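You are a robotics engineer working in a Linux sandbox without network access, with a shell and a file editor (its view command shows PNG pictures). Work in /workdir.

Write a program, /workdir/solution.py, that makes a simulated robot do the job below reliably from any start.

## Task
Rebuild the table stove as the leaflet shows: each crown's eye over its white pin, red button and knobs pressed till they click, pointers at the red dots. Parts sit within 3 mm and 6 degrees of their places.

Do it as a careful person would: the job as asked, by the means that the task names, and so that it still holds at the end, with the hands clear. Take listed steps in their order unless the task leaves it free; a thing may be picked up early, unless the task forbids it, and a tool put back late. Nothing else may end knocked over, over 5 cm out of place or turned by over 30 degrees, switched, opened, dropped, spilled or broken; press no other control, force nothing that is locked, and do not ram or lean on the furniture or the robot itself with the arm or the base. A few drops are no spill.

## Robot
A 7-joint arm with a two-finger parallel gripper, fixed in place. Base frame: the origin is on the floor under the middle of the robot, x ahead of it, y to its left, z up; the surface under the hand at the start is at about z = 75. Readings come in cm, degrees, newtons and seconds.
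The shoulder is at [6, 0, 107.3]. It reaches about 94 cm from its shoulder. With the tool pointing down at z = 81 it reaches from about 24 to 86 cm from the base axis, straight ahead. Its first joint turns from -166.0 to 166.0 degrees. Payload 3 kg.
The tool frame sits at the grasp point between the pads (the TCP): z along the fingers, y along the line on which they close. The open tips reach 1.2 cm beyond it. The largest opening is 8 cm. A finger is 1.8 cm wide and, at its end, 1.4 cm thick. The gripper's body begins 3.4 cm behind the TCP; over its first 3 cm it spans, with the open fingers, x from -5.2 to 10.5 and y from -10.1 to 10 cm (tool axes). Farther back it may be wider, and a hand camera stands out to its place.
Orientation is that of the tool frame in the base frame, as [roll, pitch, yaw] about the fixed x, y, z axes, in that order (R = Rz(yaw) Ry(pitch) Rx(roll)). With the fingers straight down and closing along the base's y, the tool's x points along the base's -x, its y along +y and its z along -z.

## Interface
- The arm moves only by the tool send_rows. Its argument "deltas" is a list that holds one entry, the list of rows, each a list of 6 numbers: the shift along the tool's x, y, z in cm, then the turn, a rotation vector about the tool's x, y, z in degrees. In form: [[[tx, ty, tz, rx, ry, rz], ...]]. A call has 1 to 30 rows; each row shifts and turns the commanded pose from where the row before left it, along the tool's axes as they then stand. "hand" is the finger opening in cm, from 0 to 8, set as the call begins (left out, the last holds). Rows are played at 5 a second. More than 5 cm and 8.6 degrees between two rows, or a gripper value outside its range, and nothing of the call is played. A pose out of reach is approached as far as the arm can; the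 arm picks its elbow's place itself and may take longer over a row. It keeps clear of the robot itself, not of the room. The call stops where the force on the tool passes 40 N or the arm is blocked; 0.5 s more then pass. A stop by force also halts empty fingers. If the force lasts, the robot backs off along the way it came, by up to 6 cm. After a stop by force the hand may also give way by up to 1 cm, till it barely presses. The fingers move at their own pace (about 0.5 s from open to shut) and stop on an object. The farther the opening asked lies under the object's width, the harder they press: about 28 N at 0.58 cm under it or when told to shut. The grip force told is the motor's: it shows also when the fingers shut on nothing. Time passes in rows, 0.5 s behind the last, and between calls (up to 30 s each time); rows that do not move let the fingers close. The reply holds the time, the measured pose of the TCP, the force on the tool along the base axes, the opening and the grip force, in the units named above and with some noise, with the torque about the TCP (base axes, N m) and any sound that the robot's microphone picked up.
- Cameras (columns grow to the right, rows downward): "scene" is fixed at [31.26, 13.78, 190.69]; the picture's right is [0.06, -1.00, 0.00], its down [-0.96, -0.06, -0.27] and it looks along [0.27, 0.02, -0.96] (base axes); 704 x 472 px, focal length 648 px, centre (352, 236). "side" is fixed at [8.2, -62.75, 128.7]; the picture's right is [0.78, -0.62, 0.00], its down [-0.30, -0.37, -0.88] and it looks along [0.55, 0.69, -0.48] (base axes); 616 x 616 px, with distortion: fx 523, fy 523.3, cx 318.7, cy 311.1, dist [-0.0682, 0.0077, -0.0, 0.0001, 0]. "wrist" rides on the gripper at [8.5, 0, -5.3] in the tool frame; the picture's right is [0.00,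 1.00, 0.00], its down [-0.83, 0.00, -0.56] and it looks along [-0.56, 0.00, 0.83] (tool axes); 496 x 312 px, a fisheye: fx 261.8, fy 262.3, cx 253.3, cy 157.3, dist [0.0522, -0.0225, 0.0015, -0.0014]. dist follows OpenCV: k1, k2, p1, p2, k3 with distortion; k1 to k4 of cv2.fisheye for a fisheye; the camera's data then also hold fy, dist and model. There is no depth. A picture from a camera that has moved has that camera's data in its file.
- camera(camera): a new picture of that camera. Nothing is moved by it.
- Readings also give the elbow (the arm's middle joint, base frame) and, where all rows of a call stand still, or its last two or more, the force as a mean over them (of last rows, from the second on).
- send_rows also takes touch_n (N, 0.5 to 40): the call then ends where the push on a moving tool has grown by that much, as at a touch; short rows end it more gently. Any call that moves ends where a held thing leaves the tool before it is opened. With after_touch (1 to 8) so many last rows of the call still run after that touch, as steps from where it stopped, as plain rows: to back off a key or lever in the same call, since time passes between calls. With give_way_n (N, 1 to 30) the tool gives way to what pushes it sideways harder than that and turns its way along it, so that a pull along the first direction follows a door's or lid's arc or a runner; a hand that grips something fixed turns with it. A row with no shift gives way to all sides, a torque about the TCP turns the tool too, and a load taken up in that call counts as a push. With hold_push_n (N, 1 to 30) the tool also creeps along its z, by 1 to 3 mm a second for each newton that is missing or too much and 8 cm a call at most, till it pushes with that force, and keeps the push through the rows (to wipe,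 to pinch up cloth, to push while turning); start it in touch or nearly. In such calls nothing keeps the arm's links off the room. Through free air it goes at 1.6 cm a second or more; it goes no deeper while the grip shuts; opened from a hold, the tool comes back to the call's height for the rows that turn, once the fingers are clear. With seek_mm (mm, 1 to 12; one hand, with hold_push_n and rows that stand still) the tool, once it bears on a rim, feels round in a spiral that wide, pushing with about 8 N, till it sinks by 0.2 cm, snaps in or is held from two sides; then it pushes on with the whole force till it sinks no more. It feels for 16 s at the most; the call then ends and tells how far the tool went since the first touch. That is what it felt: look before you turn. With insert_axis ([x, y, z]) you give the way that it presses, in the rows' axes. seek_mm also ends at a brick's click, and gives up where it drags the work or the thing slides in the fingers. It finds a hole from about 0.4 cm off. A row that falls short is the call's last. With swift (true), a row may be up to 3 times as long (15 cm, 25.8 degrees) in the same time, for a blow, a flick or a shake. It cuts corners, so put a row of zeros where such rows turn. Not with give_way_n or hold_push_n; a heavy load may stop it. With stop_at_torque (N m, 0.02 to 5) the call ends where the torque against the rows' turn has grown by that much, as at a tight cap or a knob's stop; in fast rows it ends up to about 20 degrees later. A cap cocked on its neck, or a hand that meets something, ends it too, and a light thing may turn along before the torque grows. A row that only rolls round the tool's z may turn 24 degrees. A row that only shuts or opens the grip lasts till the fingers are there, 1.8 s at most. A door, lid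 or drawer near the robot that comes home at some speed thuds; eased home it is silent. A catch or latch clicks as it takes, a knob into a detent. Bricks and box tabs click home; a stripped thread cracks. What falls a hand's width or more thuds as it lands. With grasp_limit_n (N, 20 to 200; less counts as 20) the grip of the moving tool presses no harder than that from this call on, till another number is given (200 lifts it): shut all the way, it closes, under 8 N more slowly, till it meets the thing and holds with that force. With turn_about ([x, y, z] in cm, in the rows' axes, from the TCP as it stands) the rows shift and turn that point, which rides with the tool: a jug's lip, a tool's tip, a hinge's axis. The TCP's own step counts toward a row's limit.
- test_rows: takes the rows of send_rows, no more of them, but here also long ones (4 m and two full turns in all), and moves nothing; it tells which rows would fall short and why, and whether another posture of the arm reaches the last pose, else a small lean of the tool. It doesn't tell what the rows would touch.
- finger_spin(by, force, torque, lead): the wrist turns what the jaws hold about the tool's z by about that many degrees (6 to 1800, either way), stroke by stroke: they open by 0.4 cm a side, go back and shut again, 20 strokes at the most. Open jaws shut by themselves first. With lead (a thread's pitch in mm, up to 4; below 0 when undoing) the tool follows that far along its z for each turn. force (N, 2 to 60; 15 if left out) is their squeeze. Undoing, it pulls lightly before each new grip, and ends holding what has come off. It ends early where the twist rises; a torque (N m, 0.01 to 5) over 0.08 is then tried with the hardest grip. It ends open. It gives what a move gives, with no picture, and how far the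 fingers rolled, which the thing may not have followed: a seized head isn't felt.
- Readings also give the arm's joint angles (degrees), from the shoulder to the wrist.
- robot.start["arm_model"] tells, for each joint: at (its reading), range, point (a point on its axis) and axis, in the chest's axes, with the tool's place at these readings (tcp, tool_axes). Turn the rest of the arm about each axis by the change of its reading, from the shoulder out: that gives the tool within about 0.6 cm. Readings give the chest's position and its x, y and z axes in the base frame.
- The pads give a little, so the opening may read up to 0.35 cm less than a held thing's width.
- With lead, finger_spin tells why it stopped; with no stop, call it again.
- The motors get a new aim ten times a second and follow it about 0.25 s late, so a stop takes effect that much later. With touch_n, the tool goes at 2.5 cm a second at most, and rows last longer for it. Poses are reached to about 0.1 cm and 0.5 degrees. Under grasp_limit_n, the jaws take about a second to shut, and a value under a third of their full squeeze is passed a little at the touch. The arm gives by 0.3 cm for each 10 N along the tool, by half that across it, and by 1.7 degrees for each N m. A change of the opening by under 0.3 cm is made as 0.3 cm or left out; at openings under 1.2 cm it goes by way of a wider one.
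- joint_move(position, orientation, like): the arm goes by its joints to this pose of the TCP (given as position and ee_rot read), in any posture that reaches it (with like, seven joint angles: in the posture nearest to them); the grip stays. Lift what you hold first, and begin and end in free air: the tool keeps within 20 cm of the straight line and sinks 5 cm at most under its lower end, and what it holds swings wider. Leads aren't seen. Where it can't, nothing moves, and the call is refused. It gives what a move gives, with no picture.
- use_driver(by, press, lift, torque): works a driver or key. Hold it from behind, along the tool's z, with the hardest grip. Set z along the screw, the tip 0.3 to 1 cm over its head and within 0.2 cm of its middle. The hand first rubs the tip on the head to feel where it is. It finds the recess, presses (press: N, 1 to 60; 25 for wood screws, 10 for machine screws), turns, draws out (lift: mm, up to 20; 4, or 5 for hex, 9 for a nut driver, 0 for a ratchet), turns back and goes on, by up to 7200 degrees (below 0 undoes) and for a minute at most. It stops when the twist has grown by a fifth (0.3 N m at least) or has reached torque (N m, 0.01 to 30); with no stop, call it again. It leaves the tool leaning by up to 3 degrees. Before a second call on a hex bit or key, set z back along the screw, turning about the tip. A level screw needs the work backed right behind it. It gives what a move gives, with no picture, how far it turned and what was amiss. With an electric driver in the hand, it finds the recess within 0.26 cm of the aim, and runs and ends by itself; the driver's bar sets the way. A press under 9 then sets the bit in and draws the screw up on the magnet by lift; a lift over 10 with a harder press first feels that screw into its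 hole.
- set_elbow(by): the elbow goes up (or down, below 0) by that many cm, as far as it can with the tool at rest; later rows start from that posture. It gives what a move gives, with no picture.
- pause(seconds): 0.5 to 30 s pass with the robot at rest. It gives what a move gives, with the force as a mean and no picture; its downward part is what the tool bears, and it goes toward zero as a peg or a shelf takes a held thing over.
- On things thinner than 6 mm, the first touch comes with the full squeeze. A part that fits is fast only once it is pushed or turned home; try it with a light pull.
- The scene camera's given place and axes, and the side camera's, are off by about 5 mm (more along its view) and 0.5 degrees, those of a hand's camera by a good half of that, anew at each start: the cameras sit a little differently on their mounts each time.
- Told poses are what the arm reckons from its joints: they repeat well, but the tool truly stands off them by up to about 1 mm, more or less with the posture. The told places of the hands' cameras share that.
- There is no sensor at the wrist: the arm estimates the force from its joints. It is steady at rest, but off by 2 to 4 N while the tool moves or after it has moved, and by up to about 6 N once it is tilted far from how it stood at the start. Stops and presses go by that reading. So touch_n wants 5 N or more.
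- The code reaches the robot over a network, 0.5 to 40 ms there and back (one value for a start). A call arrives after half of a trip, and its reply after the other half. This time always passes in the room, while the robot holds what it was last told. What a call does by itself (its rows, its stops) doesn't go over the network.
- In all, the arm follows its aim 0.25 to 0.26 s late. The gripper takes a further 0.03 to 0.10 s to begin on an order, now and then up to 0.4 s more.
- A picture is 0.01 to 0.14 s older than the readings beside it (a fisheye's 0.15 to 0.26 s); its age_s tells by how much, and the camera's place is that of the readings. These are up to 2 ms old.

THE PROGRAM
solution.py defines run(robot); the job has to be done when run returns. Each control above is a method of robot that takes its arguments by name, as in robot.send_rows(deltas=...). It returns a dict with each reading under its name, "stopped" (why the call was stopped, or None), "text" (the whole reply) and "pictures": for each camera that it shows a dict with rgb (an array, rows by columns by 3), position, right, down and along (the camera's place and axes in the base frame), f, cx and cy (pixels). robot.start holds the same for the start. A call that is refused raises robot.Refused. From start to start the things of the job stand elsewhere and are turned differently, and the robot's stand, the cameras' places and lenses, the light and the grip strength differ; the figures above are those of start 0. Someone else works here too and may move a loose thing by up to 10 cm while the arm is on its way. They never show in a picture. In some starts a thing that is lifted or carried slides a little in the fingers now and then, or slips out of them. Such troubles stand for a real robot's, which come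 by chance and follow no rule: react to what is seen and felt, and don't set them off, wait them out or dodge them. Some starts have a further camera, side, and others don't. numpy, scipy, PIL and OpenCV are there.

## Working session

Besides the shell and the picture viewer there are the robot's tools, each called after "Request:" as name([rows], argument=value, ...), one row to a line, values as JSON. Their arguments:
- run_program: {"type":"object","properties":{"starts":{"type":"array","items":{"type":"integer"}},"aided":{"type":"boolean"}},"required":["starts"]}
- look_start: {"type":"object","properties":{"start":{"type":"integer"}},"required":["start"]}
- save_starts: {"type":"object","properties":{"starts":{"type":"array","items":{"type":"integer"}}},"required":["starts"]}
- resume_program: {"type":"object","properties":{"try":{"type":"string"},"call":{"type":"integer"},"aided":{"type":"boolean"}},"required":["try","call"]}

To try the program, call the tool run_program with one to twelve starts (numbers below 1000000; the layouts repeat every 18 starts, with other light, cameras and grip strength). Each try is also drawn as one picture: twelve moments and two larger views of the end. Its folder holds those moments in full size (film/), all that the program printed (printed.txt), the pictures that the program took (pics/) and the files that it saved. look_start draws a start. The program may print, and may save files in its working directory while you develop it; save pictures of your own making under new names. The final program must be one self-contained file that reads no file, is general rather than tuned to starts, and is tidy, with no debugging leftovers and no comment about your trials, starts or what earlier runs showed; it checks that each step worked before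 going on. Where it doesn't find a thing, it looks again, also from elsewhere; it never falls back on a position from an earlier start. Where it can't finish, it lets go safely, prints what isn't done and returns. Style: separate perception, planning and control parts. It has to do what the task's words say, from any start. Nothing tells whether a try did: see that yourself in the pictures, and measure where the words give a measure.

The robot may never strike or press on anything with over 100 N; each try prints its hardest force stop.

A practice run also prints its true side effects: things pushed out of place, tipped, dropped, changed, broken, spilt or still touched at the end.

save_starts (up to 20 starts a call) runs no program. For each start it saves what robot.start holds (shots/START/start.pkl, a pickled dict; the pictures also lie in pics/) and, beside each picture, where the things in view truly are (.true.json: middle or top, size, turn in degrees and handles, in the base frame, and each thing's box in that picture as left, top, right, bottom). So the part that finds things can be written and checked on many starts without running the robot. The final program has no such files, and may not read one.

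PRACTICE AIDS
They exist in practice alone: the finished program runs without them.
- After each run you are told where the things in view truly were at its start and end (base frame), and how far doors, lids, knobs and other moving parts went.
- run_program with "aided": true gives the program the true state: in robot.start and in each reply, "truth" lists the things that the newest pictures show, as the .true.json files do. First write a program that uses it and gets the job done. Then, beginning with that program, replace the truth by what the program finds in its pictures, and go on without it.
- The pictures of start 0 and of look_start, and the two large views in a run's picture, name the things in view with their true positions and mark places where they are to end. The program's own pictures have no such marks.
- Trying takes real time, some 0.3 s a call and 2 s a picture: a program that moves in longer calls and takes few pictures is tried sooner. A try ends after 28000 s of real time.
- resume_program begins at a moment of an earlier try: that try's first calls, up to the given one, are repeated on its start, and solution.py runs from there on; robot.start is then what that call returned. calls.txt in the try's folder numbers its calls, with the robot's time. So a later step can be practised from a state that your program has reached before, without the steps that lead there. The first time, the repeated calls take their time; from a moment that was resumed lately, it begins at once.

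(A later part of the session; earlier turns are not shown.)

```bash
cd /workdir && sed -n 1,420p src/g_task.py
```

```text
# ============================================================================
# The job: look, take, carry, seat and check each part in turn
# ============================================================================

STEPS, SETBACKS = 30, 5  # how many steps a part may take, and how often the same setback may befall it
PULLS, RETURNS = 7, 5  # how often a caught cloth is pulled at, and how often it is then moved towards its place
ENTRY = {RING: 0.5, LARGE_CROWN: 0.9, SMALL_CROWN: 0.9, LARGE_LID: 0.7, SMALL_LID: 0.7,
         SUPPORT: 0.7, KNOB: 1.4, BUTTON: 1.0}  # height over its seat at which a part begins to engage
CLICKING = (KNOB, BUTTON)
AT_A_GLANCE, ON_CLOSE_LOOK, ON_INSPECTION = (0.26, 0.28, 3.5), (0.32, 0.38, 5.0), (0.4, 0.6, 6.0)


def misplacement(part, stove):
    """How far a part is off its seat: sideways (cm), upwards at its rim (cm) and in turn (degrees)."""
    error = inverse(stove @ part.seat) @ part.pose
    height = error[2, 3] + part.kind.radius * math.sin(math.radians(min(lean_of(error), 90)))
    twisted = abs(wrap(yaw_of(error), part.kind.period)) if part.kind.period else 0.0
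    return np.array([math.hypot(*carry(error, part.kind.middle)[:2]), height, twisted])


class Job:
    def __init__(self, robot):
        self.arm = Arm(robot)
        self.cameras = Cameras(robot, self.arm)
        self.place = Workplace()
        self.first_view = View(robot.start["pictures"]["scene"])
        self.held = self.grasp = self.goal = self.tangle = None
        self.shunned, self.side, self.disturbed, self.cloth_astray = [], -1, False, False

    # ---- getting about ------------------------------------------------------

    def room(self, *without):
        return Room(self.place, self.arm.shoulder, self.held, *without)

    def travel(self, goal, load=None):
        if self.arm.elbow_drift > (75 if self.held else 48):
            self.arm.draw_in(Posture(self.arm.shoulder, self.arm.pose).bearing)
        if self.held:
            load = load_of(self.held.kind, self.grasp)
        legs = route(self.room(), self.arm.pose, self.arm.roll, goal, self.arm.width, load)
        if legs is None:
            raise Setback("there is no free way")
        for leg in legs:
            try:
                self.arm.follow(leg)
            finally:
                self.check_grip()

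    def park(self):
        """Move the arm out of the scene camera's sight."""
        if self.place.board is None:
            ahead = carry(self.first_view.frame, (0, 0, 110))
            self.arm.draw_in(math.degrees(math.atan2(ahead[1], ahead[0])) + 75 * self.side)
        else:
            self.travel(drawn_in(yaw_of(self.place.board) + 90 + 65 * self.side))

    # ---- looking -------------------------------------------------------------

    def views_of(self, point, distance, tilts):
        """Wrist pictures of a point from different sides, as far as the arm gets there."""
        self.arm.grip(8.0)
        views = []
        for tool in viewpoints(self.room(), self.cameras.mount, point, distance, tilts, self.arm.heading):
            self.travel(tool)
            views.append(self.cameras.wrist())
        return views

    def read_furniture(self, view, stove):
        """Note the stove, the board and the leaflet as a scene picture shows them."""
        board = find_board(view, stove)
        if board.score < CREDIBLE and self.place.board is None:
            raise Setback("the board is not to be seen")
        if board.score >= CREDIBLE:
            self.place.board = board.pose
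        self.place.move_stove(stove)
        leaflet = find_leaflet(view, self.place.board)
        self.place.leaflet = leaflet.pose if leaflet.score > CREDIBLE else leaflet_stand(self.place.board)

    def get_bearings(self):
        """Find the stove, then calibrate both cameras on it."""
        view = self.first_view
        for _ in range(4):
            try:
                stove = find_stove(view)
                if stove.score < CREDIBLE:
                    raise Setback("the stove is not to be seen")
                self.read_furniture(view, stove.pose)
                self.calibrate_wrist_camera()
                self.calibrate_scene_camera()
                return
            except Setback as setback:
                print(f"Looking again: {setback}.")
                self.park()
                self.side = -self.side
                view = self.cameras.view("scene")
        raise Setback("the stove was not found")

    def calibrate_wrist_camera(self):
        views = self.views_of(self.place.stove[:3, 3], 25, (0, -20, 20, 0, 20, -20))
        if len(views) < 3:
            raise Setback("the stove is out of reach")
        rough = best_fits(FITTINGS, [self.place.stove], views, 3.0, leeway(1, 1, 1, 2, 2, 3), 2, reaches=COARSE)[0]
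        stove, correction = calibrate(views, rough.pose)
        if min(rate(FITTINGS, stove, [view]) for view in views) < CREDIBLE:
            raise Setback("the stove is not where it was seen")
        self.cameras.corrections["wrist"] = correction
        self.place.move_stove(stove)

    def calibrate_scene_camera(self):
        self.park()
        view, stove = self.cameras.view("scene"), self.place.stove
        seen = best_fits(FITTINGS, [stove], [view], 2.5, leeway(2, 2, 1.5, 0.01, 0.01, 1))[0]
        if seen.score < CREDIBLE:
            raise Setback("the stove is not where it was seen")
        view.place(stove @ inverse(seen.pose) @ view.frame)
        self.cameras.corrections["scene"] = inverse(view.told) @ view.frame
        self.read_furniture(view, stove)
        self.place.take_stock(view)

    def survey(self):
        """Look over the whole table again; returns the picture."""
        self.park()
        view = self.cameras.view("scene")
        masked = [view.behind(self.place.seated_bodies())]
        if fit(FITTINGS, self.place.stove, masked, leeway(0.1, 0.1, 0.1, 0.1, 0.1, 0.2), least=0.2).score < CONVINCING:
            self.find_moved_stove(view)
        self.read_furniture(view, self.place.stove)
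        self.place.take_stock(view)
        return view

    def find_moved_stove(self, view):
        self.place.move_stove(find_stove(view, self.place.seated_solids()).pose)
        if not self.track_stove(self.views_of(self.place.stove[:3, 3], 30, (0, 0))):
            raise Setback("the stove is not to be seen")

    def track_stove(self, views, about=np.eye(4)):
        """Measure the stove anew, most exactly around a place on it; False if it isn't there."""
        if not views:
            return False
        views = [view.behind(self.place.part_bodies()) for view in views]
        slack = leeway(0.15, 0.15, *((0.1, 0.15, 0.15) if len(views) > 1 else (0.01, 0.02, 0.02)), 0.3)
        found = fit(FITTINGS, self.place.stove, views, slack, about, least=0.1)
        if found.score < CONVINCING:
            found = by_score([found, *best_fits(FITTINGS, [self.place.stove], views, 2.0, leeway(1, 1, 0.4, 2, 2, 3),
                                                about=about, reaches=COARSE, least=0.1)])[0]
        if found.score >= CREDIBLE:
            self.place.move_stove(found.pose)
        return found.score >= CREDIBLE

    def track_board(self, views, point):
        """Measure the board anew, most exactly around a point."""
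        views = [view.behind(self.place.bodies()) for view in views]
        found = fit(BOARD, self.place.board, views, leeway(0.1, 0.1, 0.002, 0.002, 0.002, 0.1),
                    pose(carry(inverse(self.place.board), point)), least=0.05)
        if found.score > CONVINCING:
            self.place.board = found.pose

    def examine(self, part, point):
        """Look closely at a point, from further sides if it is in doubt how the part lies; True if it is there."""
        kind, views = part.kind, []
        least = DOUBTFUL if self.maybe_caught(part) else CREDIBLE
        for tilts in ((0, 0), (-12, -12, -12)):
            views += self.views_of(point, 17 + kind.radius, tilts)
            if not views:
                return False
            self.track_board(views, point)
            masked = [view.behind(self.place.fixed_bodies(part)) for view in views]
            found = find_near(part, point, masked, self.place)
            middle = carry(found.pose, kind.middle)
            if (found.score < least or np.linalg.norm(middle - point) > 7
                    or any(p.seated and p.kind is kind and p.overlaps(kind, middle) for p in self.place.parts)):
                return False
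            self.place.note(part, found.pose)
            if (hole_seen(found.pose, masked) if kind is BUTTON else marks_seen(kind, found.pose, masked)) > CREDIBLE:
                break
            point = middle
        within = kind.radius + (0.3 if self.tangle else -0.7)
        part.on_cloth = kind is SUPPORT and any(
            find_cloth(view, self.place, part.middle, within) is not None for view in views)
        return True

    def maybe_caught(self, part):
        return self.tangle is not None and part.kind is SUPPORT

    def search_views(self, nearby):
        """Pictures of some likely points, then of the whole table: from either side and with the wrist camera."""
        for point in nearby:
            yield from self.views_of(point, 38, (0,))
        yield self.survey()
        self.side = -self.side
        yield self.survey()
        for spot in sorted(self.place.spots(27), key=lambda point: np.linalg.norm(point - self.place.stove[:3, 3])):
            yield from self.views_of(spot, 38, (0,))

    def locate(self, part):
        """Find a loose part: where it was last seen, else wherever a picture suggests; True if found."""
        nearby, tried = [], []
        if part.pose is not None:
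            if self.examine(part, part.middle):
                return True
            if self.maybe_caught(part):  # then its mate won't do in its stead
                nearby = [part.middle, self.tangle.cloth]
                tried = [mate.middle for mate in self.place.mates(part) if mate.pose is not None]
        part.pose = None
        for view in self.search_views(nearby):
            fresh = distinct([*tried, *self.place.candidates(part, view)], 2.0)[len(tried):]
            for point in fresh[:2]:
                tried.append(point)
                if self.examine(part, point):
                    return True
        part.pose = None
        return self.examine(part, carry(self.place.stove @ part.seat, part.kind.middle))

    # ---- taking and holding ----------------------------------------------------

    def approach(self, part, plan):
        """Bring the hand over a part and look once more; False if it lies otherwise than planned."""
        grasp, source = plan
        self.arm.grip(grasp.opening)
        self.travel(backed_off(source @ grasp.take, 4.0))
        view = self.cameras.wrist().behind(self.place.fixed_bodies(part))
        found = refit(part.kind, source, [view], leeway(0.12, 0.12, 0.05, 0.4, 0.4, 0.6), grasp.take)
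        if found.score < DOUBTFUL:
            raise Setback("it is no longer where it was")
        part.pose = found.pose
        return gap(found.pose, source)[1] < 6

    def take(self, part, targets=None, least=0.1, barred=()):
        """Pick up a part so that it can be brought to one of its targets; False if there is no way."""
        for _ in range(3):
            plan = plan_grasp(self.room(part), part, targets, [*self.shunned, *barred], least)
            if plan is None:
                return False
            if self.approach(part, plan):
                self.close_on(part, plan.grasp)
                self.lift(4.5)
                return True
        raise Setback("it is not clear how it lies")

    def close_on(self, part, grasp):
        goal = part.pose @ grasp.take
        self.arm.settle(backed_off(goal, 2.4))
        for _ in range(2):
            way = goal[:3, 3] - self.arm.pose[:3, 3]
            if np.linalg.norm(way) > 0.25:
                self.arm.feel(way, 0.25, TOUCH_FORCE + 1)
        if gap(self.arm.pose, goal)[0] > 0.35:
            self.shunned.append(goal)
            raise Setback("the hand met something on its way down")
        self.arm.grip(0.0)
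        if self.arm.empty or abs(self.arm.width - grasp.width) > (0.8 if part.kind.wide else 0.4):
            raise Setback("the fingers did not close on it")
        self.held, self.grasp, self.shunned = part, grasp, []

    def lift(self, height):
        part = self.held
        stopped = self.arm.feel(height * (part.pose[:3, 2] if lean_of(part.pose) < 5 else UP), 0.5, 2 * TOUCH_FORCE)
        self.check_grip()
        if stopped:
            self.release()
            raise Setback("it does not come away")
        part.clicked = False

    def check_grip(self):
        """Notice a part that has left the fingers; it is first looked for under the hand."""
        if self.held and (self.arm.empty or self.arm.width < self.grasp.width - 0.9):
            self.held.pose = self.place.flat_on_ground(self.arm.pose @ inverse(self.grasp.hold))
            self.held, self.disturbed = None, True
            raise Setback("it slipped out of the fingers")

    def look_at_hand(self):
        """Measure how the part sits in the fingers; returns the picture."""
        view = self.cameras.wrist()
        self.check_grip()
        found = find_in_hand(self.held.kind, self.arm.pose, self.grasp.hold, view)
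        if found.score < FAINT:
            raise Setback("it does not sit in the fingers as it should")
        self.held.pose = found.pose
        self.grasp = self.grasp._replace(hold=inverse(found.pose) @ self.arm.pose)
        return view

    def release(self):
        """Open the fingers where they are and draw them clear."""
        self.held.pose, self.held = self.arm.pose @ inverse(self.grasp.hold), None
        self.arm.grip(release_opening(self.grasp))
        self.arm.follow(straight(self.arm.pose, backed_off(self.arm.pose, 5.5), 1.2))

    def lower_to(self, resting):
        """Carry the held part over a pose, lower it till it touches and let it go."""
        self.travel(shift(z=3.0) @ resting @ self.grasp.hold)
        idle = self.arm.rest()
        self.arm.feel(-UP * 3.2, 0.2)
        self.check_grip()
        self.arm.ease(-UP, idle)
        self.release()

    def set_down(self):
        """Stand the held part on a free spot."""
        part, room = self.held, self.room()
        part.pose = self.arm.pose @ inverse(self.grasp.hold)
        resting = plan_set_down(room, part.kind, self.grasp, free_spots(self.place, room, part)[:16:4])
        if resting is None:
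            raise Setback("there is no place to set it down")
        self.lower_to(resting)
        part.pose = self.place.flat_on_ground(part.pose)

    def let_go(self):
        """Get back to an empty, open hand above the work."""
        try:
            self.check_grip()
            if self.held:
                self.disturbed = True
                self.arm.play(straight(self.arm.pose, shift(z=2.5) @ self.arm.pose, 1.0))
                self.set_down()
        except Setback as setback:
            print(f"While setting it down: {setback}.")
        if self.held:
            self.arm.feel(-UP * (self.arm.pose[2, 3] - TABLE_LEVEL), 0.4)
            self.held.pose, self.held = self.arm.pose @ inverse(self.grasp.hold), None
        self.arm.grip(min(8.0, max(self.arm.opening, self.arm.width + 1.0, 1.3)))
        if self.arm.pose[2, 3] < TABLE_LEVEL + 25:
            self.arm.play(straight(self.arm.pose, backed_off(self.arm.pose, 4.0), 1.2))

    # ---- seating ---------------------------------------------------------------

    def seats(self, part):
        return twins(part.kind, self.place.stove @ part.seat)

    def over_seat(self, part, height):
        """The tool's pose that holds the part at a height over its seat."""
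        twin = nearest_twin(part.kind, self.place.stove @ part.seat, self.goal)
        if not part.kind.period:
            twin = twin @ turn("z", yaw_of(inverse(twin) @ self.goal))
        return twin @ shift(z=height) @ self.grasp.hold

    def bring_to_seat(self, part):
        """Carry the held part over its seat; a support stays higher, as it may have sagged on the way."""
        _, self.goal = plan_release(self.room(), part.kind, self.seats(part), self.grasp)
        if self.goal is None:
            raise Setback("it can't be seated as it is held")
        self.travel(self.over_seat(part, ENTRY[part.kind] + (6.5 if part.kind is SUPPORT else 2.5)))

    def line_up(self, part):
        """Hold the part just over its seat, judging both in the same picture."""
        height = ENTRY[part.kind] + 0.7
        for _ in range(6):
            planned = self.grasp.hold
            if not self.track_stove([self.look_at_hand()], part.seat):
                raise Setback("the stove is not where it was seen")
            distance, angle = gap(self.arm.pose, self.over_seat(part, height))
            if distance < 0.3 and angle < 2:
                return
            if gap(planned, self.grasp.hold)[1] > 8 and not can_hold(self.room(), part.kind, [self.goal], [self.grasp]):
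                self.bring_to_seat(part)
            else:
                self.arm.settle(self.over_seat(part, height), DESCENT_SHIFT)

    def insert(self, part):
        """Lower the part into its seat by touch; True if it went home."""
        self.arm.settle(self.over_seat(part, ENTRY[part.kind] + 0.3))
        down, home = -self.place.stove[:3, 2], self.over_seat(part, 0.0)[:3, 3]
        idle, self.arm.clicks = self.arm.rest(), 0

        def way_left():
            return (home - self.arm.pose[:3, 3]) @ down

        for force in (TOUCH_FORCE, TOUCH_FORCE + 1):
            if way_left() > 0.2:
                self.arm.feel(down * (way_left() + 0.2), 0.1, force)
        self.check_grip()
        if way_left() > 0.4 and not part.kind.wide:
            self.arm.seek(down)
            self.check_grip()
        done = way_left() < (0.33 if part.kind.wide else 0.4)
        if done and part.kind in CLICKING:
            self.arm.press_until_click(down, idle)
            done = part.clicked = self.arm.clicks > 0
        self.arm.ease(down, idle)
        return done

    def seat(self, part):
        self.look_at_hand()
        self.bring_to_seat(part)
        for _ in range(4):
            self.line_up(part)
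            if self.insert(part):
                self.release()
                return
            self.arm.feel(self.place.stove[:3, 2], 0.4, 2 * TOUCH_FORCE)
            self.arm.settle(self.over_seat(part, ENTRY[part.kind] + 0.7), DESCENT_SHIFT)
        raise Setback("it does not go into its seat")

    # ---- checking ----------------------------------------------------------------

    def sits_well(self, part, views, limits):
        """Judge from pictures whether a part is on its seat, its marks included."""
        kind, views = part.kind, [view.behind(self.place.bodies(part)) for view in views]
        found = fit_turn(kind, self.place.stove @ part.seat, views, ON_SEAT, pose(kind.middle), 0.15)
        if found.score < CREDIBLE or marks_seen(kind, found.pose, views) < FAINT:
            return False
        part.pose = found.pose
        return bool((misplacement(part, self.place.stove) < limits).all())

    def passes_close_look(self, part, limits):
        middle = carry(self.place.stove @ part.seat, part.kind.middle)
        views = self.views_of(middle, 17 + part.kind.radius, (0, 0, 0))
        return self.track_stove(views, part.seat) and self.sits_well(part, views, limits)

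    def is_home(self, part):
        """Whether a part that counts as loose is on its seat after all, as when it fell onto it."""
        near = (misplacement(part, self.place.stove) < 2 * np.array(ON_CLOSE_LOOK)).all()
        return near and (part.clicked or part.kind not in CLICKING) and self.passes_close_look(part, ON_CLOSE_LOOK)

    def verify(self, part):
        """Check the seating from where the hand is and, in doubt, from more sides."""
        self.arm.grip(8.0)
        views = [self.cameras.wrist()]
        return (self.track_stove(views, part.seat) and self.sits_well(part, views, AT_A_GLANCE)
                or self.passes_close_look(part, ON_CLOSE_LOOK))
```

```bash
cd /workdir && sed -n 420,669p src/g_task.py; cat dev/t118.py
```

```text
    def inspect(self):
        """Look the stove over; a part that no longer sits right counts as loose again."""
        for _ in range(2):
            views = self.views_of(self.place.stove[:3, 3], 28, (0, 0, 0))
            if self.track_stove(views):
                break
            self.survey()
        else:
            raise Setback("the stove is not to be seen")
        for part in reversed(self.place.parts):
            if part.seated and share_in_sight(part.kind.model, part.pose,
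                                              [view.behind(self.place.bodies(part)) for view in views]) > 0.3:
                part.seated = self.sits_well(part, views, ON_INSPECTION) or self.passes_close_look(part, ON_INSPECTION)
        self.disturbed = False

    # ---- a cloth that clings to a pan support --------------------------------------

    def look_at_cloth(self, point):
        """The points covered by the cloth near a point, from a picture that has it in the middle."""
        cloth = None
        for tilt in (12, 0, 24):
            for view in self.views_of(point, 48, (tilt,)):
                cloth = find_cloth(view, self.place, point, 35)
            if cloth is not None:
                if np.linalg.norm(cloth.mean(0) - point) < 7:
                    break
                point = cloth.mean(0)
        if cloth is None:
            raise Setback("the cloth is not to be seen")
        return cloth

    def gauge_heap(self, cloth):
        """Points spread through the bulk of the cloth just looked at, from two pictures side by side."""
        views = [self.cameras.wrist()]
        self.travel(min((self.arm.pose @ shift(y=y) for y in (-12, 12)),
                        key=lambda tool: Posture(self.arm.shoulder, tool).reach))
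        return find_heap(cloth, [*views, self.cameras.wrist()], self.place)

    def find_anchor(self, home):
        """Measure the table's front edge; returns the pose of a support that is hooked on it."""
        guess = place_at_edge(self.room(), home)
        views = self.views_of(guess[:3, 3], 25, (0, 0))
        if not views or (edge := find_table_edge(views, guess)).score < CONVINCING:
            raise Setback("the table's edge is not to be seen")
        return hooked_on(edge.pose)

    def clear_lane(self, part):
        self.place.reserved = lane = lane_between(self.place, self.tangle.anchor[:3, 3], self.tangle.home)
        for other in self.place.parts:
            if (other is not part and not other.seated and other.pose is not None
                    and distance_to(lane, other.middle) < other.kind.radius + 1 and self.locate(other)):
                self.move_aside(other)

    def drag(self, part, cloth, goal, swing):
        """Move a support with its cloth to a pose, or as far as one grasp allows, turning it by about `swing`."""
        way, covered = part.pose[:3, 3] - goal[:3, 3], grasps_under(cloth, part.pose)
        for share, spare in [(0, 0), *itertools.product((0.25, 0.45, 0.65), (0, -45, 45, -90, 90))]:
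            stop = self.place.flat_on_ground(pose(share * way) @ goal) if share else goal

            def targets(source, stop=stop, spare=spare):
                return [nearest_twin(SUPPORT, stop, turn("z", swing) @ source) @ turn("z", spare)]

            if self.take(part, targets, barred=covered):
                self.look_at_hand()
                self.lower_to(*targets(part.pose))
                return
        raise Setback("no grasp is in reach")

    def untangle(self, part):
        """The next step in freeing a support: hook it on the table's edge, or pull the cloth off it there."""
        cloth = self.look_at_cloth(part.middle)
        if self.tangle is None:
            home = self.gauge_heap(cloth).mean(0)
            self.tangle = Tangle(home, part.pose, self.find_anchor(home))
        tangle, snag = self.tangle, find_snag(part.middle, cloth)
        swing = swing_to_trail(tangle.anchor, part.middle, snag)
        if tangle.pulls == PULLS:
            self.drag(part, cloth, tangle.origin, swing)
            raise Impasse(f"a cloth is caught fast on the {part.name}")
        self.clear_lane(part)
        hooked = nearest_twin(SUPPORT, tangle.anchor, part.pose)
        aside, inwards, _ = carry(inverse(tangle.anchor), part.pose[:3, 3])
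        if abs(aside) < 4 and abs(inwards) < 1.5 and gap(part.pose, hooked)[1] < 15 and abs(swing) < 55:
            self.pinch_cloth(plan_pinch(self.room(part), part.middle, snag, cloth))
            self.pull_cloth(plan_pull(self.room(part), part.middle, snag, self.arm.pose[:3, 3]))
        else:
            self.drag(part, cloth, tangle.anchor, swing)

    def pinch_cloth(self, tool):
        if tool is None:
            raise Setback("the cloth is out of reach")
        self.arm.grip(7.0)
        self.travel(shift(z=5) @ tool)
        self.arm.feel(-UP * 7.5, 0.3, TOUCH_FORCE + 1)
        self.arm.pinch_up()
        if self.arm.empty:
            raise Setback("the fingers did not close on the cloth")

    def drop_cloth(self):
        self.tangle.cloth = self.arm.pose[:3, 3]
        self.arm.grip(5.0)
        self.arm.rise_to(self.arm.pose[2, 3] + 8)

    def pull_cloth(self, pull):
        """Wind the pinched cloth round the fingers, pull it slowly through the waypoints and unwind it."""
        arm = self.arm
        if len(pull) < 3:
            raise Setback("there is no room to pull the cloth")
        self.tangle.pulls += 1
        arm.play(straight(arm.pose, pose(pull[0][:3, 3], arm.pose[:3, :3]), 1.0))
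        unwound = arm.roll
        arm.play(sweep(arm.shoulder, arm.pose, arm.roll, pull[0]))
        arm.tug(through(pull, 0.2), len(through(pull[:6], 0.2)))
        arm.play([shift(z=2 * s) @ arm.pose @ turn("z", s * (unwound - arm.roll)) for s in np.linspace(0, 1, 30)])
        self.drop_cloth()

    def put_cloth_back(self, part):
        """The next step in bringing the freed cloth home: in the fingers, or with the support as a rake."""
        tangle = self.tangle
        self.place.reserved = cloth = self.look_at_cloth(tangle.cloth)
        heap = self.gauge_heap(cloth)
        middle = tangle.cloth = heap.mean(0)
        stray = distance_to(middle[None], tangle.home)
        if stray < 3.2 or tangle.returns == RETURNS:
            self.tangle, self.disturbed = None, True
            self.cloth_astray |= bool(stray > 5)
            return
        tangle.returns += 1
        room = self.room()
        pinch, goal = plan_cloth_pickup(room, heap), plan_cloth_release(room, middle, tangle.home)
        in_reach = pinch is not None and goal is not None
        if not (in_reach and gap(pinch, goal)[0] > 8) and self.rake(part, rake_stroke(self.place, heap, tangle.home)):
            return
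        if in_reach:
            self.pinch_cloth(pinch)
            self.travel(goal, HANGING_CLOTH)
            self.drop_cloth()
        else:
            tangle.returns = RETURNS

    def rake(self, part, stroke):
        """Take the support along as much of a stroke as the arm reaches; False if that is too little."""
        if not (can_hold(self.room(part), SUPPORT, twins(SUPPORT, stroke[0]), GRASPS[SUPPORT]) and any(
                self.take(part, lambda _, end=end: twins(SUPPORT, end)) for end in stroke[:len(stroke) // 2:-2])):
            return False
        self.look_at_hand()
        if tools := plan_stroke(self.room(), stroke, self.grasp):
            self.travel(tools[0])
            self.arm.play(tools, touch_n=2 * TOUCH_FORCE)
            self.arm.follow(through([self.arm.pose, shift(z=3) @ self.arm.pose, shift(z=3) @ tools[0]], 1.2))
            self.check_grip()
        self.set_down()
        return True

    # ---- the leaflet's steps -----------------------------------------------------

    def move_aside(self, part, least=0.1):
        """Stand a part upright on a free spot; False if there is no way to take it."""
        if not self.take(part, least=least):
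            return False
        self.set_down()
        return True

    def make_room(self, part):
        """For a part that can't be seated from where it lies: move it, or else what hems it in."""
        if self.move_aside(part):
            return
        for other in self.place.neighbours(part):
            if plan_grasp(self.room(part, other), part, shunned=self.shunned):
                if self.locate(other) and self.move_aside(other):
                    return
        self.shunned = []
        if not self.move_aside(part, least=-0.3):
            raise Setback("no grasp is in reach")

    def uncover(self, part):
        """For a crown that is not to be seen: move its lid aside if that stands raised; True if it did."""
        lid = self.place.lid_of(part)
        if lid is None or not self.locate(lid) or lid.pose[2, 3] < self.place.ground(lid.middle) + 0.8:
            return False
        self.place.reserved = lid.middle[None]
        return self.move_aside(lid)

    def advance(self, part):
        """Seat a part, or do what has to be done first."""
        found = self.locate(part)
        part.seated = found and self.is_home(part)
        if self.disturbed:
            self.inspect()
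        if part is not self.next_part():
            return
        for other in self.place.in_the_way(part):
            other.seated = False
            if self.locate(other) and self.place.on_stove(other.middle):
                self.make_room(other)
                return
        if not found:
            if not self.uncover(part):
                raise Setback("it is not to be seen")
        elif part.on_cloth:
            self.untangle(part)
        elif self.tangle and part.kind is SUPPORT:
            self.put_cloth_back(part)
        elif self.take(part, lambda _: self.seats(part)):
            self.seat(part)
            part.seated = self.verify(part)
            if not part.seated:
                self.disturbed = True
                raise Setback("it does not sit right")
        else:
            self.make_room(part)

    def next_part(self):
        return next((part for part in self.place.parts if not part.seated), None)

    def rebuild(self):
        self.get_bearings()
        steps, setbacks = collections.Counter(), collections.Counter()
        while max(steps.values(), default=0) < STEPS and max(setbacks.values(), default=0) < SETBACKS:
            part = self.next_part()
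            steps[part] += 1
            try:
                if part is None:
                    self.inspect()
                    if self.next_part() is None:
                        return
                else:
                    self.advance(part)
            except Setback as setback:
                print(f"The {part.name if part else 'last look'}: {setback}.")
                setbacks[part, str(setback)] += 1
                self.let_go()
        raise Impasse("too many attempts have failed")

    def undone(self):
        undone = [f"the {part.name} is not on its seat" for part in self.place.parts if not part.seated]
        return undone + (["a cloth is not back in its place"] if self.tangle or self.cloth_astray else [])


def run(robot):
    job = Job(robot)
    try:
        job.rebuild()
        job.park()
    except (Setback, Impasse, robot.Refused) as setback:
        print(f"Stopped: {setback}.")
        job.let_go()
    undone = job.undone()
    print(f"Not done: {'; '.join(undone)}." if undone else "The stove is rebuilt.")
exec(open('dev/lib.py').read())
# graspability of parts that stand close to the stove
rng=np.random.default_rng(int(sys.argv[1])); sh=np.array([6,0,107.3]); N=int(sys.argv[2])
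def sample_case(rng,ks):
    while True:
        L=int(rng.integers(18)); w=place_of(L); k=int(rng.choice(ks)); p=w.parts[k]
        for q in w.parts[:k]: q.seated=True; q.pose=w.stove@q.seat
        a=rng.uniform(0,2*np.pi); src=p.pose if p.pose is not None else w.stove
        mode=rng.random()<0.5
        if mode: xy=src[:2,3]+rng.uniform(3,10)*np.array([np.cos(a),np.sin(a)])
        else: xy=carry(w.stove,(rng.uniform(-28,28),rng.uniform(-22,22),0))[:2]
        T=shift(*xy,76.2)
        if w.on_stove(T[:3,3]): continue
        T=w.flat_on_ground(T@turn('z',rng.uniform(0,360)))
        pts=carry(T,p.kind.cloud)
        g=min(m.distance(carry(inverse(B),pts),9).min() for m,B in w.bodies(p)+[(LEAFLET,w.leaflet)])
        gs=STOVE_BODY.distance(carry(inverse(w.stove),pts),9).min()
        if g<0.3 or (gs>5 and not mode) or np.ptp(w.ground(pts))>0.3: continue
        p.pose=T; return L,w,p,g,gs,mode
if __name__=='__main__':
  for _ in range(N):
    L,w,p,g,gs,mode=sample_case(rng,[2,3,4,5,8,9,10])
    t=time.time(); room=Room(w,sh,p)
    res='ok' if plan_grasp(room,p) else 'nb' if any(plan_grasp(Room(w,sh,p,o),p) for o in w.neighbours(p)) else 'tight' if plan_grasp(room,p,least=-0.3) else 'NONE'
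    print(p.kind.name,'|','moved' if mode else 'wall','|',res,'|',L,f'gap {g:.1f} stove {gs:.1f}',np.round(carry(inverse(w.stove),p.middle)[:2],1),f'yaw {yaw_of(inverse(w.stove)@p.pose):.0f} dist {np.linalg.norm((p.middle-sh)[:2]):.0f} t {time.time()-t:.1f}',flush=True)
```

```bash
cd /workdir && cat src/b_models.py; cat src/f_control.py; cat dev/lib.py; cat dev/x5.py dev/mk.py
```

```text
# ============================================================================
# Models: the stove, its parts, the things around it and the hand
# ============================================================================
# The stove's frame lies in the middle of its top, y towards the burners.  A
# part's frame lies in the middle of its foot, y towards its eye or pointer.

TABLE_LEVEL = 75.0
STOVE_HALF, STOVE_HEIGHT = np.array([18.0, 12.0]), 5.55
BOARD_HALF, BOARD_HEIGHT = np.array([43.0, 16.5]), 1.2
LARGE_BURNER, SMALL_BURNER = shift(-8.8, 3.3), shift(8.8, 3.3)
KNOB_SPINDLES, BUTTON_SPINDLE = (shift(-8.8, -8.4), shift(8.8, -8.4)), shift(0, -8.4)
QUARTERS = [turn("z", angle) for angle in (45, 135, 225, 315)]


def burner(frame, cup, bore, pin):
    cup_profile = [(bore, 0.4), (cup, 0.4), (cup, 1.4), (bore, 1.4)]
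    return [disc(3.9, 0, 0.4, frame=frame, tone=-1),
            Lathe(cup_profile, frame, trust=0.6, creases=(2, 3)),
            disc(0.22, 0.4, 2.0, frame=frame @ shift(y=pin), trust=0.6),
            *(tube(0.475, 0.8, 0, 0.7, frame=frame @ q @ shift(7), tone=-1) for q in QUARTERS)]


def spindle(frame, height):
    return Lathe([(0, 0), (0.3, 0), (0.3, height - 0.1), (0.2, height), (0, height)], frame, tone=-1)


def dial(frame):
    dots = ((90, 2.75, 0.46), (150, 2.55, 0.27), (185, 2.55, 0.2), (220, 2.55, 0.155))
    return [spindle(frame, 1.4),
            *(disc(r, 0, 0.02, frame=frame @ turn("z", a) @ shift(d), tone=-1) for a, d, r in dots)]


def slab(half, low, high, **look):
    return Box((*-half, low), (*half, high), **look)


FITTINGS = Model([*burner(LARGE_BURNER, 2.2, 1.6, 3.3), *burner(SMALL_BURNER, 1.8, 1.21, 2.6),
                  *dial(KNOB_SPINDLES[0]), *dial(KNOB_SPINDLES[1]), spindle(BUTTON_SPINDLE, 1.0)])
STOVE_BODY = Model([slab(STOVE_HALF, -STOVE_HEIGHT, 0), Box((10.3, 12, -4), (11.7, 13.8, -1.6), trust=0)])
STOVE_SKETCH = Model([*FITTINGS.solids, slab(STOVE_HALF, -0.4, -0.1)])
BOARD = Model([slab(BOARD_HALF, -BOARD_HEIGHT, 0)])
TABLE = Model([Box((-200, -200, 0), (200, 200, TABLE_LEVEL))])
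TABLE_MIDDLE = Model([Box((-58, -37, -20), (58, 37, -BOARD_HEIGHT))])  # in the board's frame
TABLE_EDGE = Model([Box((-12, 0, -0.02), (12, 0.02, 0))])
LEAFLET = Model([Box((-21, 0, -0.2), (21, 31, 0), turn("x", 62))])


def ring_solids():
    profile = [(4.07, 0), (5.15, 0), (5.965, 1.55), (5.71, 1.55), (4.93, 0.25), (4.07, 0.25)]
    return [Lathe(profile, creases=(2, 3, 4, 5))]


def crown_solids(radius, spigot, hole, eye):
    profile = [(0, 0), (spigot, 0), (spigot, 0.9), (radius, 0.9), (radius, 1.3), (radius - 0.025, 2.1),
               (hole, 2.1), (hole, 1.3), (0, 1.3)]
    return [Lathe(profile, creases=(6,)), tube(0.34, 0.66, 0.88, 1.3, frame=shift(y=eye), trust=2.0)]


def lid_solids(radius, spigot):
    profile = [(0, 0), (spigot, 0), (spigot, 0.7), (radius, 0.7), (radius, 1.39), (radius - 0.5, 1.48), (0, 1.5)]
    return [Lathe(profile)]


def support_solids(tone=-1):
    posts = [disc(0.345, 0, 4.62, frame=q @ shift(7.02), tone=tone) for q in QUARTERS]
    arms = [Box((3.65, -0.23, 3.95), (7, 0.23, 4.56), q, tone=tone) for q in QUARTERS]
    return [tube(6.75, 7.25, 1.7, 2.34, tone=tone), *posts, *arms]


def knob_solids():
    return [disc(1.8, 0, 0.8, tone=-1),
            Box((-0.6, -1.7, 0.8), (0.6, 1.7, 1.5), tone=-1, trust=0.3),
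            Box((-0.55, -1.68, 1.5), (0.55, 1.68, 2.5), tone=-1),
            Box((-0.18, 0.3, 2.53), (0.18, 1.55, 2.55), tone=1, trust=3.0)]


def button_solids():
    profile = [(0.38, 0), (0.895, 0), (0.895, 1.62), (0.7, 1.8), (0, 1.8), (0, 1.0), (0.3, 1.0), (0.3, 0.1)]
    return [Lathe(profile, creases=(0,))]


def is_neutral(r, g, b):
    return np.abs(r - b) < 0.2 * (r + b) + 6


def is_brass(r, g, b):
    return (g - b > 0.36 * (g + b)) & (r - g < 0.27 * (r + g)) & (r > g)


def is_red(r, g, b):
    return r - g > 0.29 * (r + g)


class Kind:
    """A kind of part: a round core, marks that show its turn, and after how many degrees these repeat."""

    def __init__(self, name, solids, hue, period=0):
        self.name, self.hue, self.period = name, hue, period
        self.model, self.core = Model(solids), Model(solids[:1])
        self.marks = Model(solids[1:]) if period else None
        self.cloud = self.model.skin(0.35)
        self.middle = self.core.centres[0]
        self.radius = np.hypot(*self.core.skin(1).T[:2]).max()
        self.wide = self.radius > 5


RING = Kind("drip ring", ring_solids(), is_neutral)
LARGE_CROWN = Kind("large crown", crown_solids(2.8, 1.47, 1.25, 3.3), is_brass, 360)
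SMALL_CROWN = Kind("small crown", crown_solids(2.1, 1.07, 0.86, 2.6), is_brass, 360)
LARGE_LID = Kind("large lid", lid_solids(2.79, 1.15), is_neutral)
SMALL_LID = Kind("small lid", lid_solids(2.09, 0.77), is_neutral)
SUPPORT = Kind("pan support", support_solids(), is_neutral, 90)
KNOB = Kind("knob", knob_solids(), is_neutral, 360)
BUTTON = Kind("red button", button_solids(), is_red)
GLINTING_SUPPORT = Model(support_solids(tone=0))

LEAFLET_STEPS = [
    ("left drip ring", RING, LARGE_BURNER), ("right drip ring", RING, SMALL_BURNER),
    ("large crown", LARGE_CROWN, LARGE_BURNER @ shift(z=0.45)),
    ("small crown", SMALL_CROWN, SMALL_BURNER @ shift(z=0.45)),
    ("large lid", LARGE_LID, LARGE_BURNER @ shift(z=1.78)),
    ("small lid", SMALL_LID, SMALL_BURNER @ shift(z=1.78)),
    ("left pan support", SUPPORT, LARGE_BURNER), ("right pan support", SUPPORT, SMALL_BURNER),
    ("left knob", KNOB, KNOB_SPINDLES[0]), ("right knob", KNOB, KNOB_SPINDLES[1]),
    ("red button", BUTTON, BUTTON_SPINDLE)]


@functools.cache
def fingers(opening):
    sides = [(s * opening / 2, s) for s in (-1, 1)]
    return Model([*(Box((-0.9, y, -0.6), (0.9, y + 1.4 * s, 1.2)) for y, s in sides),
                  *(Box((-1.05, y + 0.8 * s, -3.4), (1.05, y + 2.65 * s, -0.6)) for y, s in sides)])


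def finger_shadow(opening):
    """The fingers with a margin, for masking them out of pictures."""
    sides = [(s * opening / 2, s) for s in (-1, 1)]
    return Model([*(Box((-1.0, y - 0.1 * s, -1.2), (1.0, y + 1.55 * s, 1.3)) for y, s in sides),
                  *(Box((-1.2, y + 0.3 * s, -4.0), (1.2, y + 2.9 * s, -0.8)) for y, s in sides)])


PALM = Model([Box((-2.05, -10.2, -6.5), (2.05, 10.2, -3.4)),
              Box((-2.5, -10.3, -13.5), (2.5, 10.3, -6.5)),
              Box((-5.2, -1.5, -8.3), (-2.5, 1.5, -4.6)),
              Box((-1.4, -1.4, -2.7), (1.4, 1.4, 0.2), shift(8.6, 0, -5.45) @ turn("y", -34.3)),
              Box((2.5, -0.6, -9.8), (9, 0.6, -6.5)),
              Box((-3.7, -9.5, -14.5), (3.7, 0, -10.3)),
              disc(4.7, -30, -10.3)])
# ============================================================================
# Control: moving, touching and gripping
# ============================================================================

TOUCH_FORCE, TAUT_FORCE, SEEK_FORCE, PRESS_FORCE = 6.0, 8.0, 10.0, 30.0
TUGS = 4
CLEAR_LEVEL = TABLE_LEVEL + 23
GIVE = 0.035  # cm by which the arm yields for each newton along the tool


class Setback(Exception):
    """A step did not go as planned."""


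class Impasse(Exception):
    """The job can't be finished."""


class Arm:
    def __init__(self, robot):
        self.robot, self.state = robot, robot.start
        chest = pose(robot.start["chest position"], np.array(robot.start["chest axes"]).T)
        self.shoulder = carry(chest, robot.start["arm_model"]["point"][1])
        self.opening, self.clicks = robot.start["grip_width"], 0

    @property
    def pose(self):
        return pose(self.state["position"], Rotation.from_euler("xyz", self.state["ee_rot"], degrees=True).as_matrix())

    @property
    def roll(self):
        return self.state["joint angles"][6]

    @property
    def elbow_drift(self):
        return abs(self.state["joint angles"][2])

    @property
    def heading(self):
        return lean_and_heading(self.pose)[1]

    @property
    def width(self):
        return self.state["grip_width"]

    @property
    def empty(self):
        """Whether the fingers have met."""
        return self.width < 0.05

    def play(self, poses, **options):
        """Go through the poses, a row for each; False if the robot stopped on the way."""
        self.opening = options.get("hand", self.opening)
        steps = [untwist(inverse(A) @ B) for A, B in zip([self.pose, *poses], poses)]
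        rows = [[*map(float, step[:3]), *map(math.degrees, step[3:])] for step in steps]
        for first in range(0, len(rows), 30):
            self.state = self.robot.send_rows(deltas=[rows[first:first + 30]], **options)
            self.clicks += any(word in str(self.state.get("heard")) for word in ("snap", "click"))
            if self.state["stopped"]:
                return False
        return True

    def follow(self, poses, **options):
        """Go through poses in free air."""
        if not self.play(poses, **options):
            raise Setback(f"the arm was stopped ({self.state['stopped']})")
        distance, angle = gap(self.pose, poses[-1])
        if distance > 1.0 or angle > 4:
            raise Setback("the arm fell short of its goal")

    def settle(self, goal, step=2.0):
        """Go to a pose in free air as exactly as the arm can."""
        self.follow(straight(self.pose, goal, step))
        distance, angle = gap(self.pose, goal)
        if distance > 0.06 or angle > 0.3:
            self.follow([goal])

    def rise_to(self, level):
        """Go straight up as far towards a level as the arm gets."""
        if self.pose[2, 3] < level - 0.5:
            self.play(straight(self.pose, shift(z=level - self.pose[2, 3]) @ self.pose, CARRY_SHIFT))

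    def draw_in(self, bearing):
        """Go by the joints to a pose near the robot, with the elbow straight over the arm."""
        roll = float(np.clip(self.roll, *np.add(ROLL_LIMITS, (30, -30))))
        goal = drawn_in(bearing, roll)
        self.rise_to(CLEAR_LEVEL)
        self.state = self.robot.joint_move(
            position=goal[:3, 3].tolist(), like=[bearing, -30, 0, 142, 0, 68, roll],
            orientation=Rotation.from_matrix(goal[:3, :3]).as_euler("xyz", degrees=True).tolist())
        if gap(self.pose, goal)[0] > 3:
            raise Setback("the arm could not be drawn in")

    def rest(self):
        """Stand still; returns the mean force on the tool."""
        self.play([self.pose] * 3)
        return np.array(self.state.get("mean force", self.state["force"]))

    def grip(self, opening):
        if opening != self.opening:
            self.play([self.pose] * 4, hand=float(opening))

    def feel(self, way, step, force=TOUCH_FORCE):
        """Move by the vector `way` until something is touched; True if it was."""
        start = self.pose
        return not self.play(straight(start, pose(way) @ start, step), touch_n=force)

    def seek(self, direction):
        """Bear on a rim and feel round in a small spiral till the held part sinks in."""
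        axis = self.pose[:3, :3].T @ direction
        self.play([self.pose] * 3, hold_push_n=SEEK_FORCE, seek_mm=3.0, insert_axis=axis.tolist())

    def pinch_up(self):
        """Bear lightly on what the open fingers touch and shut them."""
        self.play([self.pose] * 6, hold_push_n=TOUCH_FORCE + 2)
        self.play([self.pose] * 6, hold_push_n=TOUCH_FORCE + 2, hand=0.0)

    def tug(self, poses, least):
        """Pull through close-set poses, past the first `least` only while something resists.

        Where the arm is held back, it eases off and pulls again.
        """
        done, tugs = 0, 0
        while done < len(poses) and tugs < TUGS and (done < least or math.hypot(*self.state["force"][:2]) > TAUT_FORCE):
            if self.play(poses[done:done + 4]):
                done += 4
            else:
                done, tugs, least = max(done - 8, 0), tugs + 1, max(least, done + 4)
                self.play(straight(self.pose, poses[done], 0.5))

    def press_until_click(self, direction, idle):
        """Push harder step by step till a click is heard or the force allowed is reached."""
        for _ in range(12):
            if self.clicks or (idle - self.state["force"]) @ direction > PRESS_FORCE:
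                break
            self.play([pose(direction * 0.08 * k) @ self.pose for k in (1, 2)])

    def ease(self, direction, idle):
        """Take the push along a direction off the tool."""
        push = (idle - self.state["force"]) @ direction
        if push > 4:
            self.play([pose(-direction * GIVE * (push - 3)) @ self.pose])


class Cameras:
    def __init__(self, robot, arm):
        self.robot, self.arm = robot, arm
        self.mount = inverse(arm.pose) @ View(robot.start["pictures"]["wrist"]).told
        self.corrections = {}

    def view(self, name):
        return View(self.robot.camera(camera=name)["pictures"][name], self.corrections.get(name))

    def wrist(self):
        """A wrist picture taken at rest, with the fingers masked out."""
        self.arm.rest()
        return self.view("wrist").behind([(finger_shadow(self.arm.width), self.arm.pose)])
import glob,pickle,sys,os,time
sys.path.insert(0,'/workdir/dev')
from mont import mont
for f in sorted(glob.glob('/workdir/src/*.py')): exec(compile(open(f).read(),f,'exec'))
def load(run): return {s['name']:s for s in pickle.load(open(glob.glob(f'/workdir/runs/{run}*/shots.pkl')[0],'rb'))}
def draw(view,items,centre=None,size=None,sc=3,gamma=0.65):
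    im=(255*(view.rgb[:,:,::-1]/255.)**gamma).astype(np.uint8)
    o=np.zeros(2)
    if centre is not None:
        c=view.project(np.array(centre,float)); o=np.round(c-size/2)
        im=cv2.warpAffine(im,np.float32([[1,0,-o[0]],[0,1,-o[1]]]),(size,size))
    im=cv2.resize(im,None,fx=sc,fy=sc,interpolation=cv2.INTER_CUBIC)
    for m,T in items:
        ol=Outline(m,T,view,3.0)
        if not len(ol.points): continue
        ol.search(T,2.0); ms=ol.misses(T)
        for p,me,d in zip(ol.pixels(T),ol.merit,ms):
            col=(0,255,0) if me>0.4 and abs(d)<0.7 else (0,0,255)
            q=((p-o+0.5)*sc-0.5)*8
            cv2.circle(im,(int(q[0]),int(q[1])),6,col,-1,cv2.LINE_AA,3)
    return im
def rect(view,T,half,res):
    hx,hy=(half,half) if np.isscalar(half) else half
    X,Y=np.meshgrid(np.arange(-hx,hx,res),np.arange(hy,-hy,-res))
    return np.clip(sample(view.rgb,view.project(carry(T,np.stack([X,Y,0*X],-1))))[:,:,::-1],0,255).astype(np.uint8)
import json
def st(i): return pickle.load(open(f'/workdir/shots/{i}/start.pkl','rb'))
def truth(i):
    d={}
    for f in glob.glob(f'/workdir/shots/{i}/pics/*.true.json'):
        for t in json.load(open(f))['things']: d[(t['name'],tuple(t['centre']))]=t
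    return list(d.values())
def tool_of(p): return pose(p['tcp'],Rotation.from_euler('xyz',p['ee_rot'],degrees=True).as_matrix())
def P(T): return f"({T[0,3]:.2f} {T[1,3]:.2f} {T[2,3]:.2f} yaw {yaw_of(T):.1f} lean {lean_of(T):.1f})"
def U(T): u=untwist(T); return f"[{u[0]:.2f} {u[1]:.2f} {u[2]:.2f} | {np.degrees(u[3]):.1f} {np.degrees(u[4]):.1f} {np.degrees(u[5]):.1f}]"
def place_of(i):
    d=pickle.load(open('/workdir/dev/places.pkl','rb'))[i]; w=Workplace(); w.stove,w.board,w.leaflet=d['stove'],d['board'],d['leaflet']
    for p,T in zip(w.parts,d['parts']): p.pose=T
    return w
def desc(sh,T):
    p=Posture(sh,T); l,h=lean_and_heading(T); return f"head {h:.0f} lean {np.degrees(np.linalg.norm(l)):.0f} reach {p.reach:.1f} bend {p.bend:.0f} swiv {p.swivel:.0f} roll {p.roll:.0f}"
import re
class Rec:
    def __init__(s,run):
        s.dir=glob.glob(f'/workdir/runs/{run}*')[0]; s.log=pickle.load(open(s.dir+'/rec.pkl','rb')); s.txt=open(s.dir+'/log.txt').read()
        m=re.findall(r'corr \[(.*?)\]',s.txt); u=np.array(m[-1].replace('|','').split(),float) if m else np.zeros(6); s.corr=twist(np.r_[u[:3],np.radians(u[3:])])
    def state(s,i):
        while 'position' not in s.log[i][2]: i-=1
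        return s.log[i][2]
    def tool(s,i): r=s.state(i); return pose(r['position'],Rotation.from_euler('xyz',r['ee_rot'],degrees=True).as_matrix())
    def pics(s,a,b): return [i for i in range(a,min(b+1,len(s.log))) if s.log[i][0]=='camera']
    def view(s,i):
        (n,p),=s.log[i][2]['pictures'].items(); p=dict(p); p['rgb']=cv2.imdecode(p['rgb'],1)
        return View(p,s.corr).behind([(finger_shadow(s.state(i)['grip_width']),s.tool(i))]) if n=='wrist' else View(p)
def grid(ims,n,path='/workdir/v/a.png'):
    ims=list(ims)
    while len(ims)%n: ims.append(0*ims[0])
    cv2.imwrite(path,np.vstack([np.hstack(ims[i:i+n]) for i in range(0,len(ims),n)]))
class Replay:
    class Refused(Exception): pass
    class End(Exception): pass
    def __init__(s,run,upto=10**9):
        s.rec=Rec(run); s.i=0; s.upto=upto; s.start=s._dec(s.rec.log[0][2])
    def _dec(s,o):
        o=dict(o)
        if 'pictures' in o: o['pictures']={n:{**p,'rgb':cv2.imdecode(p['rgb'],1)} for n,p in o['pictures'].items()}
        return o
    def __getattr__(s,n):
        def call(**k):
            s.i+=1
            if s.i>s.upto or s.rec.log[s.i][0]!=n: raise Replay.End(f'{s.i} {n}')
            return s._dec(s.rec.log[s.i][2])
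        return call
def place_at(r,n):
    snap=pickle.load(open(r.dir+'/snap.pkl','rb')); s=snap[max(k for k in snap if k<=n)]; r.corr=s['corr']['wrist']
    w=Workplace(); w.stove,w.board,w.leaflet=s['stove'],s['board'],s['leaflet']
    for p,(T,se) in zip(w.parts,s['parts']): p.pose,p.seated=T,se
    return w
def case(c):
    w=Workplace(); w.stove,w.board,w.leaflet=c['stove'],c['board'],c['leaflet']
    for p,(T,se) in zip(w.parts,c['parts']): p.pose,p.seated=T,se
    p=w.parts[c['k']]
    views=[View({**pic,'rgb':cv2.imdecode(pic['rgb'],1)},c['corr']).behind([(finger_shadow(g),tool)]).behind(w.fixed_bodies(p)) for pic,g,tool in c['raw']]
    return w,p,views

def _run(robot):
    j=_job(robot); j.get_bearings=lambda:None
    try:
        j.rebuild(); j.park()
    except (Setback,Impasse) as e: print(e); j.let_go()
    print(j.undone())
# usage: mk.py exp.py run@call [run@call ...] ; builds a dev solution.py which resumes with injected state
import sys,pickle,base64,glob,os,subprocess,numpy as np
os.chdir('/workdir'); snaps=[]
for a in sys.argv[2:]:
    run,call=a.split('@'); f=f'dev/snap/{run}.pkl'
    if not os.path.exists(f): f=f'runs/{run}/snap.pkl'
    S=pickle.load(open(f,'rb')); k=max(c for c in S if c<=int(call)); s=dict(S[k])
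    log=pickle.load(open(f'runs/{run}/rec.pkl','rb')); i=int(call)
    while 'position' not in log[i][2]: i-=1
    s['at']=log[i][2]['position']; s['name']=a
    if os.path.exists(f'dev/snap/{run}.extra.pkl'): s.update(pickle.load(open(f'dev/snap/{run}.extra.pkl','rb')))
    snaps.append(s)
subprocess.run(['./build.sh','dev'],stdout=subprocess.DEVNULL)
open('solution.py','a').write(f'''
import base64
_STATES=pickle.loads(base64.b64decode({base64.b64encode(pickle.dumps(snaps))!r}))
def _job(robot):
    s=min(_STATES,key=lambda s:np.linalg.norm(np.array(s['at'])-robot.start['position'])); _print('state',s['name'])
    a=Arm.__new__(Arm); a.robot=robot; a.state=robot.start; a.shoulder=s['shoulder']; a.opening=robot.start['grip_width']; a.clicks=0
    c=Cameras.__new__(Cameras); c.robot=robot; c.arm=a; c.mount=s['mount']; c.corrections=s['corr']
    A0,C0,V0=Arm,Cameras,View; g=globals(); g['Arm']=lambda r:a; g['Cameras']=lambda r,x:c; g['View']=lambda p:None
    class R: start={{'pictures':{{'scene':None}}}}
    j=Job(R); g['Arm'],g['Cameras'],g['View']=A0,C0,V0
    w=j.place; w.stove,w.board,w.leaflet=s['stove'],s['board'],s['leaflet']; j.side=s['side']; j.s=s
    for p,(T,seated) in zip(w.parts,s['parts']): p.pose,p.seated=T,seated
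    return j
def _tr(robot,tag,cam='scene'):
    r=robot.camera(camera=cam)
    _print(f"#{{len(_R[0].log)-1}}",tag,[(t['name'][:6],t['centre'],t.get('yaw'),t.get('tilt')) for t in r.get('truth',[]) if any(x in t['name'] for x in ('napkin','towel','support','board')) and t['centre'][2]<83.9 and not (t['name'][0]=='r' and abs(t['centre'][1]+28.6)<1)])
'''+open(sys.argv[1]).read())
```

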